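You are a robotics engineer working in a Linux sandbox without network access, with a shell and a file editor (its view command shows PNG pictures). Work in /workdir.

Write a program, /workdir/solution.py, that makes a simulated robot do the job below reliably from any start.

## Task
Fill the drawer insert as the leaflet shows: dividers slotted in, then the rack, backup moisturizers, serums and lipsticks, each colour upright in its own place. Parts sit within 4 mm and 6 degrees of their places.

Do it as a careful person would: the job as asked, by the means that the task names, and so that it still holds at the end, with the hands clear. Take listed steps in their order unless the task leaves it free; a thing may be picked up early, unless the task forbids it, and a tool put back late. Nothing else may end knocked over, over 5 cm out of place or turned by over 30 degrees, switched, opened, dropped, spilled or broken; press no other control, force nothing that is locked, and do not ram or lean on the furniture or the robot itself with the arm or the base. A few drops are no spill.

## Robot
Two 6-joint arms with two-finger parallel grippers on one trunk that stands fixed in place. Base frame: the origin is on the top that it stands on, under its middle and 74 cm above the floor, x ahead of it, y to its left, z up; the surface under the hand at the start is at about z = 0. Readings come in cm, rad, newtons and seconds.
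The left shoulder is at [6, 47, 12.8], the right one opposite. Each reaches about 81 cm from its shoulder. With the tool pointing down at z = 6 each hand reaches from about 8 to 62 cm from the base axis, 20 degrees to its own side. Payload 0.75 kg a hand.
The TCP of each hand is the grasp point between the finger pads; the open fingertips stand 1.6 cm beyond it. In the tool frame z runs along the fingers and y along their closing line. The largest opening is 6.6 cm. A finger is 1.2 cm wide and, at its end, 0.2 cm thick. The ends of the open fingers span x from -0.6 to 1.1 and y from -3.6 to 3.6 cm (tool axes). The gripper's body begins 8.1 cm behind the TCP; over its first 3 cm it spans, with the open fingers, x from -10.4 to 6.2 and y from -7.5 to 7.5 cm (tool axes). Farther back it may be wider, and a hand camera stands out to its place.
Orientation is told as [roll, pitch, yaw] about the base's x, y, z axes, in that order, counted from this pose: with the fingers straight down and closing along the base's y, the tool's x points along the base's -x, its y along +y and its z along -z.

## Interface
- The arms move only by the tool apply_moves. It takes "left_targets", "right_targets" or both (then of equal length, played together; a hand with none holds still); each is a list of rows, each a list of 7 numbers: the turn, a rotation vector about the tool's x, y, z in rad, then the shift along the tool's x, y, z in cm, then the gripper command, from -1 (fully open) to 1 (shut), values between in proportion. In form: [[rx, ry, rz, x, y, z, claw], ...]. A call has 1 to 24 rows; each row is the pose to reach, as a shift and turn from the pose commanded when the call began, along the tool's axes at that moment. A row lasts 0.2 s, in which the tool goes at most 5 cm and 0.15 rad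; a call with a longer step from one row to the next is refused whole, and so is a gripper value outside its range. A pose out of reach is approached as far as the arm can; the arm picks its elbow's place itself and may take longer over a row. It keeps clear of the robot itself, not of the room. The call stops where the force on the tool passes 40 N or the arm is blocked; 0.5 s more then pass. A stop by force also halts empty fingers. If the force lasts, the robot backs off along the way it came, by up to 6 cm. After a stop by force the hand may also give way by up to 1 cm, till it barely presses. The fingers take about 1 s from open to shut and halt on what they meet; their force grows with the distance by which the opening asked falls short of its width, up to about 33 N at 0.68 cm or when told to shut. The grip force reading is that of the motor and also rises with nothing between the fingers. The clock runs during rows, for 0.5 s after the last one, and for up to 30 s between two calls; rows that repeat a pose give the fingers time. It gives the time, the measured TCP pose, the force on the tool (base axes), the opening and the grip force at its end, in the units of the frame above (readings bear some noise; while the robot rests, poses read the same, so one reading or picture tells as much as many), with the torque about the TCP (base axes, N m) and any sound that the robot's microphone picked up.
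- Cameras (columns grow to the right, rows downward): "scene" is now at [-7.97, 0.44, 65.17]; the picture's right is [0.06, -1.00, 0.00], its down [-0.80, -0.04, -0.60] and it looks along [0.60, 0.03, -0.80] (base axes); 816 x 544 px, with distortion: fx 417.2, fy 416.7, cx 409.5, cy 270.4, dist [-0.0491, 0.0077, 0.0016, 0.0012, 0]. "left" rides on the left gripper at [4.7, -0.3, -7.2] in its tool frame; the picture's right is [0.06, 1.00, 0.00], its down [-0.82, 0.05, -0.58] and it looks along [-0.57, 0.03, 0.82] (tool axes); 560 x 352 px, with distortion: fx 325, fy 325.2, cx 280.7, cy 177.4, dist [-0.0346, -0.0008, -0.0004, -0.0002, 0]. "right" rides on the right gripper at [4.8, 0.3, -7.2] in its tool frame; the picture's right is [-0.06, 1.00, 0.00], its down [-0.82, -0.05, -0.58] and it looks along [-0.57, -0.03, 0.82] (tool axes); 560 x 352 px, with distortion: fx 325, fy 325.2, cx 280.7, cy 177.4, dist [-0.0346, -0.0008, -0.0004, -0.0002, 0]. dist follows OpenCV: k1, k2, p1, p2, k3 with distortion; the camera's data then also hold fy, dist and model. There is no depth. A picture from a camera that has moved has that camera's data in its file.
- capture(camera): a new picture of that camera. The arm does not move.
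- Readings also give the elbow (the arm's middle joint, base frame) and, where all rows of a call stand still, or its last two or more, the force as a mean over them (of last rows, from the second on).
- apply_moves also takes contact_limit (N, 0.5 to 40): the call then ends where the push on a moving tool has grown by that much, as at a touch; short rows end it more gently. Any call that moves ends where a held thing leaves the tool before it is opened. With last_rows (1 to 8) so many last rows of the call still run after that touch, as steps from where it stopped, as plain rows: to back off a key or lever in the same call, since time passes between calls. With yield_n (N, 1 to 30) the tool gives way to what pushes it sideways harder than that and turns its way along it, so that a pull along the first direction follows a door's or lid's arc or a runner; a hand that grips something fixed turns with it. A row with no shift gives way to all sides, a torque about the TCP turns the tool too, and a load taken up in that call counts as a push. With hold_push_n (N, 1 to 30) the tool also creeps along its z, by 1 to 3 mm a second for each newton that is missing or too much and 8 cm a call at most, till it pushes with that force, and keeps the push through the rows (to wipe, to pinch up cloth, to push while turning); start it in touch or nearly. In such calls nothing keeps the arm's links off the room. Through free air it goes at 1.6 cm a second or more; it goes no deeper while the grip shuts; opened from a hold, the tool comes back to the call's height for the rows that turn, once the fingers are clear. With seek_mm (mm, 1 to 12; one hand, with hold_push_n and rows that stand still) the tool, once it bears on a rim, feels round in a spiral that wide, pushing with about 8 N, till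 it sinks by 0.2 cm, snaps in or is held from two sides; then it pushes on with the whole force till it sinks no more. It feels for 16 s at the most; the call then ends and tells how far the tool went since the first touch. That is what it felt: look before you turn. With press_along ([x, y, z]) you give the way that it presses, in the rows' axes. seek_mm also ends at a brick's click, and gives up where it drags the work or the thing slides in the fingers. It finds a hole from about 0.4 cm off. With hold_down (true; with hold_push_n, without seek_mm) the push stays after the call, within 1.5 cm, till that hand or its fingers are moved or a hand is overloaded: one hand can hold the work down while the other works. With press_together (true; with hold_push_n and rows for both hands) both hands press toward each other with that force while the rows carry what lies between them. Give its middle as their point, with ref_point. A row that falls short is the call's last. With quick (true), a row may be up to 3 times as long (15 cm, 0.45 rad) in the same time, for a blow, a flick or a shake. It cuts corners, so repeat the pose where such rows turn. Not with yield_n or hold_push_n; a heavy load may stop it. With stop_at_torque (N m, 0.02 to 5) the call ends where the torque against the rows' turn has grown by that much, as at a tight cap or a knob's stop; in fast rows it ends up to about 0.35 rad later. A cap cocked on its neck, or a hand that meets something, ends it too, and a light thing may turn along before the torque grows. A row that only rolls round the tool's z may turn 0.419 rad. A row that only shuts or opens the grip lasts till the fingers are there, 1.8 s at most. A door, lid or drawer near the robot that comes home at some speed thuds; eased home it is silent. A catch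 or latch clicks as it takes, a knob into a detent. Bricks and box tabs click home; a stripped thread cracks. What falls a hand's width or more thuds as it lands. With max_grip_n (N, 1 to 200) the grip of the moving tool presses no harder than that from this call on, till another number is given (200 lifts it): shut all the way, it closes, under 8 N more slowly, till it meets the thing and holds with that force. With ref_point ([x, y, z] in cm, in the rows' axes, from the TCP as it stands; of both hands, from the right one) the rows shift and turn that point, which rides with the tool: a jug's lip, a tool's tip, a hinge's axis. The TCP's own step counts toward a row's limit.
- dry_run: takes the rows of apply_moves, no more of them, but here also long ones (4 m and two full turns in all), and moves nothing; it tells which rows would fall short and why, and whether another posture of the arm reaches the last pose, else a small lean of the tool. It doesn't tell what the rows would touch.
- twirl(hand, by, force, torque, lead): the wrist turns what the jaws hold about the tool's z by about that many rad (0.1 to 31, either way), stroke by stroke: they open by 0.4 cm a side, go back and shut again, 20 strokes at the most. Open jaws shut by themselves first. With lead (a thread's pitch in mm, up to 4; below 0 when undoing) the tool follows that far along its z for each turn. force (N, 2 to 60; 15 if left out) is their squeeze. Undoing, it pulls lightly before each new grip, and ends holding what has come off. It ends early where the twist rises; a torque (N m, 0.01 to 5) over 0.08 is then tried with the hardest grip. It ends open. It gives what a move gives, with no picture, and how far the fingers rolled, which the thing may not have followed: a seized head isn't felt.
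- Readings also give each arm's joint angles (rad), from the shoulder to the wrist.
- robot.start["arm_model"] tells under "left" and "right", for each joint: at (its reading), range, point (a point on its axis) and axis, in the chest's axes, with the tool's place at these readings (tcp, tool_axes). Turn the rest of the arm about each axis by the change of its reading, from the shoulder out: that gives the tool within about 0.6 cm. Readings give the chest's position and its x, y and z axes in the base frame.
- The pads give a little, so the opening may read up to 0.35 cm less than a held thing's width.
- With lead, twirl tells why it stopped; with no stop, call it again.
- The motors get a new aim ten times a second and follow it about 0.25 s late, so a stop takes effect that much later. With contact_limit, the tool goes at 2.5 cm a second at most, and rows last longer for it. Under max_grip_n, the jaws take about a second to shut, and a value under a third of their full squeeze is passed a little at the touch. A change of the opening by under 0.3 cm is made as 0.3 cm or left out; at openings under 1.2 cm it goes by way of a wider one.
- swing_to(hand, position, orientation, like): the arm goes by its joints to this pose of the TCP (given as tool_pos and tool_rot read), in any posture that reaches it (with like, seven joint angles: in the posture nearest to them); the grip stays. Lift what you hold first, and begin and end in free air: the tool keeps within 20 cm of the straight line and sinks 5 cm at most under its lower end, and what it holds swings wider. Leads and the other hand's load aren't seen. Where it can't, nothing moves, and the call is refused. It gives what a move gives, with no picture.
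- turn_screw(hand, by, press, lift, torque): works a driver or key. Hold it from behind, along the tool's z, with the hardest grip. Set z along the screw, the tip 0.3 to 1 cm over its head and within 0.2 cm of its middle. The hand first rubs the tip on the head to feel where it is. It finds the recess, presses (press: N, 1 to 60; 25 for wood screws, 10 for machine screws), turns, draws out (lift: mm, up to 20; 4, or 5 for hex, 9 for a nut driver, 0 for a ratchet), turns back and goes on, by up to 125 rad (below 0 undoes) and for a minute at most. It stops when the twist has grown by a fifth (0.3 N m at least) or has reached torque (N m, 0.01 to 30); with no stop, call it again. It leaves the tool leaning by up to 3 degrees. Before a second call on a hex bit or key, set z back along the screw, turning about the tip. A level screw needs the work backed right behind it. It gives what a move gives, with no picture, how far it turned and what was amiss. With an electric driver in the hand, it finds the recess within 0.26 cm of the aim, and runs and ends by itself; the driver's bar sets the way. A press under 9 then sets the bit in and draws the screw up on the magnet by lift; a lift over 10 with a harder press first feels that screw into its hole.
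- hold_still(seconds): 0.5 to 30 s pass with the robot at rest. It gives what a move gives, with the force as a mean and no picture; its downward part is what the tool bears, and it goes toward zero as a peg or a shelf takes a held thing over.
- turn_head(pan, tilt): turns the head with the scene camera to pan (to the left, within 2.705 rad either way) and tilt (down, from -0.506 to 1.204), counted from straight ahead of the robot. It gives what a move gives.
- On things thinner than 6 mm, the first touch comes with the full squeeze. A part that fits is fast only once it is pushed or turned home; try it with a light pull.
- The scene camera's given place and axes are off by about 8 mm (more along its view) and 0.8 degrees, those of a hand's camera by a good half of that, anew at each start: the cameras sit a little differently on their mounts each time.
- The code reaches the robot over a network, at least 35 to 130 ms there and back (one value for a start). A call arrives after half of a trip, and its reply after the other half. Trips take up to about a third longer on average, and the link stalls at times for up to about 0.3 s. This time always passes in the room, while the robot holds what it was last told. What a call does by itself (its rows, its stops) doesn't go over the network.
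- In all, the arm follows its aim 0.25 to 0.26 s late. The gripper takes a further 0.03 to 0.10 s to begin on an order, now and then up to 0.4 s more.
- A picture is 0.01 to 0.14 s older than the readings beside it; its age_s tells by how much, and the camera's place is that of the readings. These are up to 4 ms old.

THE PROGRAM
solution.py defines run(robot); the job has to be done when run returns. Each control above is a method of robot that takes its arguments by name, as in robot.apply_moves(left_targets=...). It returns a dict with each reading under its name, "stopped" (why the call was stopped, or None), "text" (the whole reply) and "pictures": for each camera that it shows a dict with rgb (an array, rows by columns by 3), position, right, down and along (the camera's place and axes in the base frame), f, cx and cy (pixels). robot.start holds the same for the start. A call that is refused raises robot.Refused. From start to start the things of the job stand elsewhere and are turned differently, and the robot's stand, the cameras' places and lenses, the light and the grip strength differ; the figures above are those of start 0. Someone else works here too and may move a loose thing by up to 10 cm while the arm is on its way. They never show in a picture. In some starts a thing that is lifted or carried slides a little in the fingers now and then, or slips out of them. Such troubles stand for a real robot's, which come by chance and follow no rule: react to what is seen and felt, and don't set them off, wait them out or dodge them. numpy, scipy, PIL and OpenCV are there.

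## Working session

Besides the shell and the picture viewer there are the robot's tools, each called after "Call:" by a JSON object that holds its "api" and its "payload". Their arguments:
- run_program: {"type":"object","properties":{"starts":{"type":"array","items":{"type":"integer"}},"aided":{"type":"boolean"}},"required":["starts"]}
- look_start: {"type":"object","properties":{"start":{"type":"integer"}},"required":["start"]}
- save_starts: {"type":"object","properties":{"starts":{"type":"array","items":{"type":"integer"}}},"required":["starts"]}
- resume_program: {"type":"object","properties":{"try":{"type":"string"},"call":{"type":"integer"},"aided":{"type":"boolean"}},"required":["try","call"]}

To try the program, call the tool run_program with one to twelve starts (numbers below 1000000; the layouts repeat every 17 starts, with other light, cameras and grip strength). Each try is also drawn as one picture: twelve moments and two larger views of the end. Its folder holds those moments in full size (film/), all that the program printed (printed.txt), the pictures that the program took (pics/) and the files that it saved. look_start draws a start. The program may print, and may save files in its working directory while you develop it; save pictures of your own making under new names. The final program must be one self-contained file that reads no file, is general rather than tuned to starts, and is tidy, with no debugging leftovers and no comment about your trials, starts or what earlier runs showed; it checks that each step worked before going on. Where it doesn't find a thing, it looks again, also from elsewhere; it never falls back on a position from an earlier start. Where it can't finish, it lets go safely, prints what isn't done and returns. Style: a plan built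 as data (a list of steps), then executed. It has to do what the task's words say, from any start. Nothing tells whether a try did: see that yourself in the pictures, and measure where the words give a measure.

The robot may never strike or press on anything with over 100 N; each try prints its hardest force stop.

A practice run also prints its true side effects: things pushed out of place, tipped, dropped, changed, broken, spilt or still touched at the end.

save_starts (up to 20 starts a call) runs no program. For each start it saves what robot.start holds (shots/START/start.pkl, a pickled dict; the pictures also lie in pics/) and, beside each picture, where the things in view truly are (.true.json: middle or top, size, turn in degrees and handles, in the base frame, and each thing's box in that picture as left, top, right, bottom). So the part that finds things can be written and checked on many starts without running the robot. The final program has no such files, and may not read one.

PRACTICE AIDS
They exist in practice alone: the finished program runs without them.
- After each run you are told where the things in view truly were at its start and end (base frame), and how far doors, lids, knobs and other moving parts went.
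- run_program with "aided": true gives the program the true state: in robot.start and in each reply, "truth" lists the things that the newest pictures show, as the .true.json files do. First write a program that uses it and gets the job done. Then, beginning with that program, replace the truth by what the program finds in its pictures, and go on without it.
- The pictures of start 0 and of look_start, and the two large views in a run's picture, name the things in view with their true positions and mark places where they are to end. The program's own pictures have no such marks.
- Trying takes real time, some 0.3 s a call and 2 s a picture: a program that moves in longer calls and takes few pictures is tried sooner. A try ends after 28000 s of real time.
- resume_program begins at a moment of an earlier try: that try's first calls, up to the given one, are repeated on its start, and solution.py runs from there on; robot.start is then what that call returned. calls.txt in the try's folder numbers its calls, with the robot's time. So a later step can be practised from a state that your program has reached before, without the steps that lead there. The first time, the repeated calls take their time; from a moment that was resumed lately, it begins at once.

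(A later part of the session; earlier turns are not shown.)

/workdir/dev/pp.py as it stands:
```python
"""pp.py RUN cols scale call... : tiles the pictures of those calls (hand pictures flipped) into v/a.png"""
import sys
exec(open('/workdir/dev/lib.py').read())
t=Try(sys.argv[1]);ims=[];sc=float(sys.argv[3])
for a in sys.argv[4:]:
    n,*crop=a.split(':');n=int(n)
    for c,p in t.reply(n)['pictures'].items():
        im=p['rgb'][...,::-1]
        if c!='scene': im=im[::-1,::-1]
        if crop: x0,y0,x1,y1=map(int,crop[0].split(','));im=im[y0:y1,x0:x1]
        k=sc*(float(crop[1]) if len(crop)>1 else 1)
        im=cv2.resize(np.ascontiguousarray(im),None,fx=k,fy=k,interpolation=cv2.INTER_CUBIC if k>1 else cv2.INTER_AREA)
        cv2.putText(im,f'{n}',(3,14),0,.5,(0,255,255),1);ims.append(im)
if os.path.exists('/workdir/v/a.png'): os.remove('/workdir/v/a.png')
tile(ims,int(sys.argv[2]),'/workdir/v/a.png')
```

```bash
cd /workdir; cat src/j_survey.py; cat src/f_hand.py | sed -n 1,111p
```

```text
# ----------------------------------------------------------------------------
# Getting to know the arms and the table
# ----------------------------------------------------------------------------

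HEAD_TILT = 0.95
LANDMARKS = ('mat', 'insert', 'rack', 'long holder', 'long divider')

# Views for the left arm, mirrored for the right one: (distance, tilt, turn) and (x, y) of what is looked at.
INSERT_VIEWS = ((32.0, 0.6, 0.0), (32.0, 0.7, 0.7), (34.0, 0.85, -0.5))
TABLE_VIEWS = (((42.0, 22.0), (32.0, 0.6, -0.7)), ((36.0, 40.0), (36.0, 0.3, 0.3)), ((20.0, 14.0), (36.0, 0.5, 0.0)))
FURTHER_VIEWS = (((40.0, 46.0), (30.0, 0.25, -0.8)), ((26.0, 30.0), (30.0, 0.2, 1.0)), ((14.0, 24.0), (30.0, 0.3, 0.0)),
                 ((46.0, 14.0), (30.0, 0.3, 0.3)))


def look_from(world, arm, target, how):
    """Takes a picture of a point with the hand's camera, if the arm can."""
    distance, tilt, turn = how
    q = next(viewpoints(world, arm, target, distance, tilt, turn * np.sign(SHOULDERS[arm.side][1])), None)
    note('VIEWPOINT', arm.side, np.array(target), how, q)  #DBG
    if q is None:
        return []
    travel(world, arm, q)
    return world.look(arm.side)


def look_around(world, arm, stations):
    views = []
    for (x, y), how in stations:
        views += look_from(world, arm, (x, y * np.sign(SHOULDERS[arm.side][1]), 2.0), how)
    rest(world, arm)
    return views


def calibrate(world, arm):
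    """Learns where the camera sits on the hand from the fingers, and where the arm truly is from the insert."""
    seen = []
    for how in INSERT_VIEWS:
        views = look_from(world, arm, world.insert.middle + SHOULDERS[arm.side] * [0.0, 0.1, 0.0], how)
        if views and not seen:
            for gap in (4.3, 2.3, FULL_GAP):
                arm.set_gap(gap)
                views = world.look(arm.side)
                fit = world.fit(views, arm.fingers.values())
                note('FINGERS', arm.side, fit.support())  #DBG
        if views:
            fit = world.fit(views, world.known([world.mat]), 4, 3 if seen else 12)
            note('SEARCH', 'CALIBRATE', arm.side, *fit.support(), norm(fit.moved), arm.joints.local)  #DBG
            seen += views
    return seen


def survey(world):
    for arm in world.arms.values():
        rest(world, arm)
    world.aim_head(0.0, HEAD_TILT)
    world.find([thing for thing in world.things.values() if thing.kind in LANDMARKS], world.look('scene'))
    close, views, world.rack.found = [], [], False
    for arm in world.arms.values():
        close += calibrate(world, arm)
        views += look_around(world, arm, TABLE_VIEWS)
    world.check_way_round(world.insert, close)
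    views += world.look('scene')
    world.fit_mat(views, world.mat.T)
    missing = world.find([thing for thing in world.things.values() if not thing.found], views)
    for thing in world.of_kind('short divider'):
        world.fit(close, [thing])
        world.check_way_round(thing, close + views)
    world.unexplored = False
    return missing
# ----------------------------------------------------------------------------
# The robot's build
# ----------------------------------------------------------------------------

SHOULDERS = {'left': np.array([6.0, 47.0, 12.8]), 'right': np.array([6.0, -47.0, 12.8])}
UPPER_ARM, FOREARM, WRIST = np.array([5.955, 0.0, 30.0]), 30.0, 19.975
JOINT_LOW = np.array([-3.0, -1.7, 0.45, -2.95, 0.25, -3.0])
JOINT_HIGH = np.array([3.0, 1.17, 3.0, 2.95, 2.12, 3.0])
FULL_GAP = 6.6


def links(side, q):
    """The frames of the upper arm, the forearm and the tool."""
    upper = pose(SHOULDERS[side], rot_z(q[0]) @ rot_y(q[1]))
    fore = upper @ pose(UPPER_ARM, rot_y(q[2]) @ rot_z(q[3]))
    R = rot_y(q[4]) @ rot_z(q[5])
    return upper, fore, fore @ pose(FOREARM * UP + WRIST * R[:, 2], R)


def forward(side, q):
    return links(side, q)[2]


def joint_nudges(side, q):
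    """How each joint nudges the tool."""
    upper, fore, tool = links(side, q)
    wrist = apply(fore, FOREARM * UP)
    axes = np.array([UP, upper[:3, 1], upper[:3, 1], fore[:3, 2], fore[:3, 1], tool[:3, 2]])
    pivots = np.array([upper[:3, 3], upper[:3, 3], fore[:3, 3], wrist, wrist, wrist])
    return np.r_[np.cross(axes, tool[:3, 3] - pivots).T, axes.T]


def backward(side, T):
    """The joint angles for a tool pose; the arm is stretched out where it is too far."""
    w = T[:3, 3] - WRIST * T[:3, 2] - SHOULDERS[side]
    upper, crook = norm(UPPER_ARM), np.arctan2(UPPER_ARM[0], UPPER_ARM[2])
    bend = np.arccos(np.clip((w @ w - upper ** 2 - FOREARM ** 2) / (2 * upper * FOREARM), -1, 1))
    lean = np.arctan2(np.hypot(w[0], w[1]), w[2]) - np.arctan2(FOREARM * np.sin(bend), upper + FOREARM * np.cos(bend))
    M = (rot_z(heading(w)) @ rot_y(lean + bend)).T @ T[:3, :3]
    return np.array([heading(w), lean - crook, bend + crook, heading(M[:, 2]),
                     np.arccos(np.clip(M[2, 2], -1, 1)), np.arctan2(M[2, 1], -M[2, 0])])


def leeway(q):
    """The least distance of a joint from its limit."""
    return float(np.min(np.minimum(q - JOINT_LOW, JOINT_HIGH - q)))


def read_pose(reply, side):
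    roll, pitch, yaw = reply[side + '_tool_rot']
    return pose(reply[side + '_tool_pos'], rot_z(yaw) @ rot_y(pitch) @ rot_x(roll) @ TOOL_DOWN)


class Joints(Frame):
    """The end of an arm. Its state is what the joints' readings are off by; its parent is the arm's foot."""

    def __init__(self, foot, side, doubt):
        super().__init__(foot.beliefs, foot, np.zeros(6), doubt)
        self.side, self.q, self._cached = side, np.zeros(6), ((None,) * 3, None)

    def at(self, q):
        return self.parent.T @ shifted(forward(self.side, q + self.local), -SHOULDERS[self.side])

    def solve(self, T):
        return backward(self.side, shifted(inverse(self.parent.T) @ T, SHOULDERS[self.side])) - self.local

    @property
    def T(self):
        state = self.q, self.local, self.parent.local
        if any(now is not then for now, then in zip(state, self._cached[0])):
            self._cached = state, self.at(self.q)
        return self._cached[1]

    def correct(self, change):
        self.local = self.local + change

    def jacobian(self):
        J = self._inherited(self.parent)[0]
        J[:, self.slot] = joint_nudges(self.side, self.q + self.local)
        return J


# A finger in its own frame, whose origin is the inner middle of its tip; and the rest of the hand.
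TIP = pose((0.54, 0.0, 1.55), rot_y(0.037))
FINGERS = {s: Shape(block('robot', (-0.51, 0.51), (0.0, s * 0.06), (0.0, -6.4), (-2.6, 1.965), (s * 0.652, s * 3.19)))
           for s in (1, -1)}
KNUCKLES = {s: Shape(block('robot', (-2.7, 2.2), (s * 0.6, s * 3.0), (-6.0, -7.0), (-3.2, 2.7), (s * 0.7, s * 3.0)),
                     block('robot', (-3.2, 2.7), (s * 0.7, s * 3.0), (-7.0, -8.4)),
                     block('robot', (-2.5, 2.0), (s * 0.7, s * 3.0), (-8.4, -10.0))) for s in (1, -1)}
PALM = Shape(block('robot', (-3.0, 3.0), (-7.5, 7.5), (-8.1, -11.2)),
             block('robot', (-3.2, 3.2), (-3.2, 3.2), (-11.2, -23.0)),
             block('robot', (4.0, 6.2), (-1.0, 1.0), (-7.4, -9.4)),
             block('robot', (-11.8, -6.2), (-2.6, 2.6), (-9.0, -14.5)))
LIMBS = (Shape(cone('robot', (-3.0, 32.0), 3.6)), Shape(cone('robot', (-3.0, 33.0), 3.4)))


def finger_pose(sign, gap):
    return shifted(TIP, (0, sign * gap / 2, 0))


def arm_parts(side, q, tool, gap):
    """The placed shapes of an arm."""
    parts = [Placed(PALM, tool)] + [Placed(*limb) for limb in zip(LIMBS, links(side, q))]
    return parts + [Placed(shapes[s], tool @ finger_pose(s, gap)) for shapes in (FINGERS, KNUCKLES) for s in (1, -1)]


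def hand_skin(gap):
    """Points all over the hand, in the tool's frame."""
    parts = [apply(finger_pose(s, gap), shapes[s].skin(spacing))
             for shapes, spacing in ((FINGERS, 0.45), (KNUCKLES, 1.0)) for s in (1, -1)]
    return np.concatenate(parts + [PALM.skin(1.2)])
```

```bash
cd /workdir; export OMP_NUM_THREADS=1; python3 dev/pp.py 012_start19 3 5 193:40,185,160,265 193:400,140,520,220 227:400,110,520,190 227:220,20,340,100 194:0,250,120,330 194:240,272,360,352; cp v/a.png v/b.png; python3 dev/pp.py 012_start0 3 5 66:350,190,470,270 72:350,200,470,280 65:80,180,200,260 66:20,200,140,280 66:440,240,560,320 72:200,130,320,210; python3 -c "
import cv2,numpy as np
a=cv2.imread('v/a.png');b=cv2.imread('v/b.png');a=(255*(a/255)**.7).astype('uint8');cv2.imwrite('v/a.png',cv2.resize(np.vstack([b,a]),None,fx=.8,fy=.8,interpolation=cv2.INTER_AREA))"
```

```text
(no output)
```

View /workdir/v/a.png

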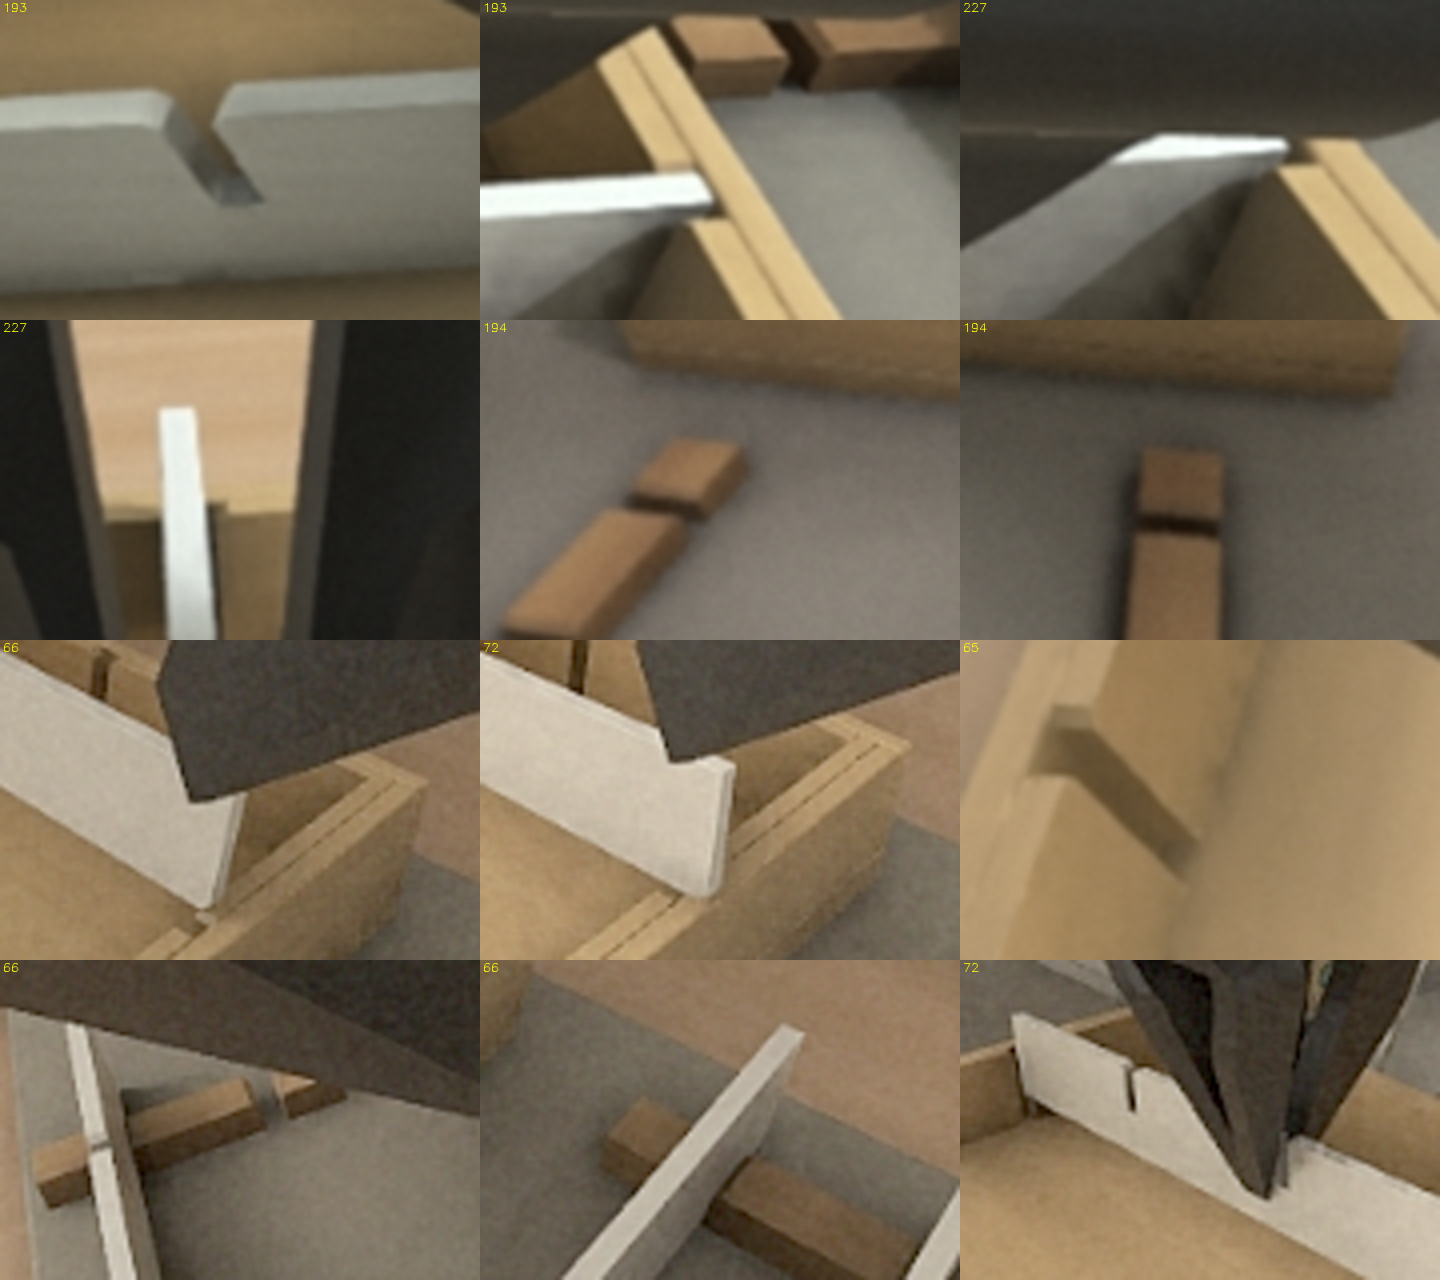

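```bash
cd /workdir; sed -n 1,16p src/a_geometry.py; sed -n 65,76p src/a_geometry.py; sed -n 104,112p src/a_geometry.py; cat src/e_finding.py
```

```text
from collections import namedtuple
from itertools import islice, product

import cv2
import numpy as np
from scipy.spatial import cKDTree
from scipy.spatial.transform import Rotation

# ----------------------------------------------------------------------------
# Poses (4 x 4 matrices, cm and rad)
# ----------------------------------------------------------------------------

UP = np.array([0.0, 0.0, 1.0])
TOOL_DOWN = np.diag([-1.0, 1.0, -1.0])


def offset(T, base):
    """The nudge that takes base to T."""
    return np.r_[T[:3, 3] - base[:3, 3], rot_log(T[:3, :3] @ base[:3, :3].T)]


def lever(r):
    """Carries a nudge over to a point that lies r from the first one."""
    M = np.eye(6)
    M[:3, 3:] = [[0, r[2], -r[1]], [-r[2], 0, r[0]], [r[1], -r[0], 0]]
    return M




def spread(shift, turn):
    """A covariance of a nudge from its standard deviations."""
    return np.diag(np.r_[np.ones(3) * shift, np.ones(3) * turn] ** 2)


# ----------------------------------------------------------------------------
# Finding things by their colours and shapes
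# ----------------------------------------------------------------------------

GROUNDS = (MATERIAL['table'], MATERIAL['mat'])
DEEPEST_SHADE = 0.8


class Evidence:
    """How much more the pixels of a view look like a material than like what is known to be there."""

    STEP, MOST = 2, 2.5

    def __init__(self, view, scene):
        self.view, self.eye = view, view.T[:3, 3]
        tone = tones(view.smooth[::self.STEP, ::self.STEP])
        self.grid = tone.shape[:2]
        self.rays = view.rays(np.indices(self.grid)[::-1].reshape(2, -1).T * self.STEP)
        self.depth, self.material, _, self.owner = cast(scene, self.eye, self.rays)
        self.tone = self._relit(tone.reshape(-1, 3))
        self.likeness = self._likeness(self.tone)
        self.best, self._gains = self.likeness.max(0), {}
        self.grounds = GROUNDS if MATERIAL['mat'] in self.material else GROUNDS[:1]
        self._explain()

    def _relit(self, tone):
        """Takes out the colour cast, the uneven light and the shadows, as the table and the mat show them."""
        ground = np.isin(self.material, GROUNDS + (MATERIAL['wood'],))
        miss = tone - TONES[self.material]
        some = miss[ground][::max(1, ground.sum() // 400)] if ground.any() else miss[:1]
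        crowd = np.exp(-0.5 * np.sum(((some[:, None] - some) / [0.4, 0.04, 0.03]) ** 2, 2))
        light = np.average(some, 0, crowd[np.argmax(crowd.sum(1))])
        miss -= light
        bare = ground * np.exp(-0.5 * np.sum((miss / TONE_SPREADS[self.material])[:, 1:] ** 2, 1))
        level = np.zeros(len(tone))
        for size, brighter, darker in ((31, 0.3, 0.45), (9, 0.12, 0.3)):
            rest = miss[:, 0] - level
            weight = bare * np.exp(-0.5 * (rest / np.where(rest > 0, brighter, darker)) ** 2)
            total, count = (cv2.blur(cv2.blur(np.float32(x).reshape(self.grid), (size, size)), (size, size)).ravel()
                            for x in (weight * rest, weight))
            level += total / (count + 0.05)
        return np.float32(tone - light - np.outer(level, [1, 0, 0]))

    @staticmethod
    def _likeness(tone):
        """The log density of each pixel's tones for each material."""
        shade = np.outer(~np.isin(np.arange(len(TONES)), GROUNDS), [0.4 * SIDE_SHADE, 0, 0])
        centre, scale = TONES - shade, np.hypot(TONE_SPREADS, shade)
        terms = np.float32(np.c_[np.ones_like(centre), -2 * centre, centre ** 2] / np.tile(scale, 3) ** 2)
        miss = terms @ np.c_[tone ** 2, tone, np.ones_like(tone)].T
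        density = (1 + miss / 12) ** -7.5 / np.float32(np.prod(scale, 1))[:, None]
        return np.log(density + 0.3 * density[MATERIAL['unknown']] + 0.3)

    def _explain(self):
        self.known = np.full(len(self.rays), -np.inf, np.float32)
        for material in np.unique(self.material):
            size = 9 if material in (MATERIAL['robot'], MATERIAL['unknown']) else 3
            near = cv2.dilate(np.uint8(self.material == material).reshape(self.grid), np.ones((size, size))).ravel() > 0
            like = self.likeness[list(self.grounds) if material in GROUNDS else [material]].max(0)
            if material not in GROUNDS:
                like = np.where((like > self.best - self.MOST) | (material == MATERIAL['unknown']), self.best, like)
            np.maximum(self.known, like, out=self.known, where=near)
        self._gains = {}

    def add(self, placed):
        depth, material, _, _ = cast([placed], self.eye, self.rays)
        closer = depth < self.depth
        self.depth[closer], self.material[closer] = depth[closer], material[closer]
        self._explain()

    def gain(self, material):
        """Little is lost where it may be in the shade or bear a white label; nothing is gained where another fits better."""
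        if material not in self._gains:
            like, miss = self.likeness[material], self.tone - TONES[material]
            shade = np.clip(-miss[:, 0], 0, DEEPEST_SHADE)
            miss += np.outer(shade, [1, 0.4 * TONES[material, 1], 0.4 * TONES[material, 2]])
            least = np.clip(0.5 * (3 - np.sum((miss / TONE_SPREADS[material]) ** 2, 1)), -self.MOST, -0.1)
            least[self.likeness[MATERIAL['rubber']] > self.best - 1.0] = -0.1
            self._gains[material] = np.float32(np.clip(like - self.known, least, np.maximum(like - self.best + self.MOST, 0)))
        return self._gains[material]

    def _gain_at(self, materials, at):
        gain = np.zeros(at.shape, np.float32)
        for material in np.unique(materials):
            gain[..., materials == material] = self.gain(material)[at[..., materials == material]]
        return gain

    def rough(self, points, materials):
        """The mean gain at the points of each of many guesses."""
        pixels, depth = self.view.project(points)
        column, row = np.moveaxis(np.clip(np.rint(pixels / self.STEP), 0, np.array(self.grid[::-1]) - 1).astype(int), -1, 0)
        at = row * self.grid[1] + column
        seen = self.view.shows(pixels, depth, 0) & (np.linalg.norm(points - self.eye, axis=-1) < self.depth[at] + 1.0)
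        return np.mean(self._gain_at(materials, at) * seen, 1)

    def exact(self, placed):
        """The gain over the part of a shape that is in sight, and that part's area (cm2)."""
        depth, material, _, _ = cast([placed], self.eye, self.rays)
        at = np.flatnonzero(depth < self.depth + 0.3)
        area = (depth[at] * self.STEP / self.view.focal[0]) ** 2 * (self.rays[at] @ self.view.T[:3, 2]) ** 3
        return np.array([area @ self._gain_at(material[at], at), area.sum()])

    def agreement(self, index):
        """The share of the pixels of the scene's shape with this index that look like it, and their number."""
        at = np.flatnonzero(self.owner == index)
        bare = self.likeness[np.ix_(GROUNDS, at)].max(0)
        alike = self.likeness[self.material[at], at] > np.maximum(bare, self.best[at] - self.MOST)
        return alike.sum() / max(len(at), 1), len(at)


class Search:
    """The poses at which a shape at rest explains the most. Guesses are rows of x, y and yaw."""

    def __init__(self, shape, kind, evidences, ground, random):
        self.shape, self.kind, self.evidences, self.ground, self.random = shape, kind, evidences, ground, random
        self.points, self.materials = shape.filling(int(np.clip(50 * shape.radius, 300, 2000)), random)
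        self.main = np.bincount(self.materials).argmax()
        self.poses = [T for stance in kind.stances for T in self._best(stance)]
        self.poses.sort(key=lambda T: -self.score(T)[0])

    def score(self, T):
        return sum(e.exact(Placed(self.shape, T)) for e in self.evidences)

    def _spread(self, stance, guesses, points):
        """Where points of the shape lie for each guess."""
        local = (points - self.shape.middle) @ stance.R.T
        c, s = np.cos(guesses[:, 2:]), np.sin(guesses[:, 2:])
        level = self.ground(guesses[:, :2])[:, None] + stance.lift + (stance.R @ self.shape.middle)[2]
        return np.stack([guesses[:, :1] + c * local[..., 0] - s * local[..., 1],
                         guesses[:, 1:2] + s * local[..., 0] + c * local[..., 1], level + local[..., 2]], -1)

    def _seeds(self, stance, evidence, count):
        """Guesses that put some point of the shape on a pixel of its main colour."""
        gain = cv2.blur(evidence.gain(self.main).reshape(evidence.grid), (3, 2)).ravel()
        weight = np.maximum(gain, 0) ** 2 * np.isin(evidence.material, GROUNDS + (MATERIAL['wood'],)) + 1e-9
        rays = evidence.rays[self.random.choice(len(gain), count, p=weight / weight.sum())]
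        points = self.random.choice(self.points[self.materials == self.main], count)[:, None]
        guesses = np.c_[np.zeros((count, 2)), self.random.uniform(-np.pi, np.pi, count)]
        for _ in range(2):
            at = self._spread(stance, guesses, points)[:, 0]
            reach = (at[:, 2:] - evidence.eye[2]) / np.minimum(rays[:, 2:], -0.05)
            guesses[:, :2] += (evidence.eye + reach * rays - at)[:, :2]
        return guesses

    def _rough(self, stance, guesses, count):
        points = self._spread(stance, guesses, self.points[:count])
        inside = np.all((points[..., :2] > WORK_AREA[0]) & (points[..., :2] < WORK_AREA[1]), (1, 2))
        return np.where(inside, sum(e.rough(points, self.materials[:count]) for e in self.evidences), -np.inf)

    def _distinct(self, stance, guesses, merits, count, apart):
        chosen, turns = [], self.kind.turns if stance is UPRIGHT else 1
        for _ in range(count):
            best = int(np.argmax(merits))
            if chosen and merits[best] == -np.inf:
                break
            chosen.append(guesses[best])
            gap = guesses - guesses[best]
            merits = np.where((np.hypot(gap[:, 0], gap[:, 1]) < apart) & (np.abs(wrap(gap[:, 2] * turns)) < 0.6), -np.inf, merits)
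        return np.array(chosen)

    def _improved(self, stance, guesses, share, count):
        """Tries random steps along the shape's own axes, and keeps the best for each guess."""
        extent = np.abs(stance.R @ (self.shape.high - self.shape.low))[:2]
        steps = self.random.normal(size=(len(guesses), 24, 3)) * share * np.r_[extent + 3, (extent.min() + 3) / self.shape.radius]
        steps *= np.eye(4, 3, dtype=bool)[np.arange(24) % 4] | (np.arange(24)[:, None] % 4 == 3)
        steps *= 0.15 ** self.random.random((len(guesses), 24, 1))
        steps[:, 0] = 0
        c, s = np.cos(guesses[:, 2:]), np.sin(guesses[:, 2:])
        along, across, turn = np.moveaxis(steps, -1, 0)
        tries = guesses[:, None] + np.stack([c * along - s * across, s * along + c * across, turn], -1)
        merits = self._rough(stance, tries.reshape(-1, 3), count).reshape(len(guesses), -1)
        return tries[np.arange(len(guesses)), merits.argmax(1)], merits.max(1)

    def twins(self, T):
        """Poses that are easily taken for this one: turned end for end, or moved on by one hole."""
        if MATERIAL['hole'] in self.materials:
            return [T @ pose((s * HOLE_PITCH, 0, 0)) for s in (1, -1)]
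        if T[2, 2] < 0.5:
            pivot = pose(apply(T, (0, 0, self.points[self.materials == self.main, 2].max() / 2)))
            return [pivot @ pose(R=rot_z(np.pi)) @ inverse(pivot) @ T]
        return [T @ pose(R=rot_z(np.pi))] if self.kind.turns == 1 else []

    def _best(self, stance):
        few, apart = len(self.points) // 5, min(0.5 * self.shape.radius, 2.5)
        guesses = np.concatenate([self._seeds(stance, e, 1500 // len(self.evidences)) for e in self.evidences])
        merits = self._rough(stance, guesses, few)
        for kept, count, shares in ((16, few, (0.5, 0.5, 0.4, 0.3, 0.2)), (4, len(self.points), (0.3, 0.3, 0.2, 0.2, 0.1, 0.1))):
            guesses = self._distinct(stance, guesses, merits, kept, apart)
            for share in shares:
                guesses, merits = self._improved(stance, guesses, share, count)
        guesses = self._distinct(stance, guesses, merits, 3, 0.6 * apart)
        origins = self._spread(stance, guesses, np.zeros((1, 3)))[:, 0]
        return [pose(p, rot_z(yaw) @ stance.R) for p, yaw in zip(origins, guesses[:, 2])]
```

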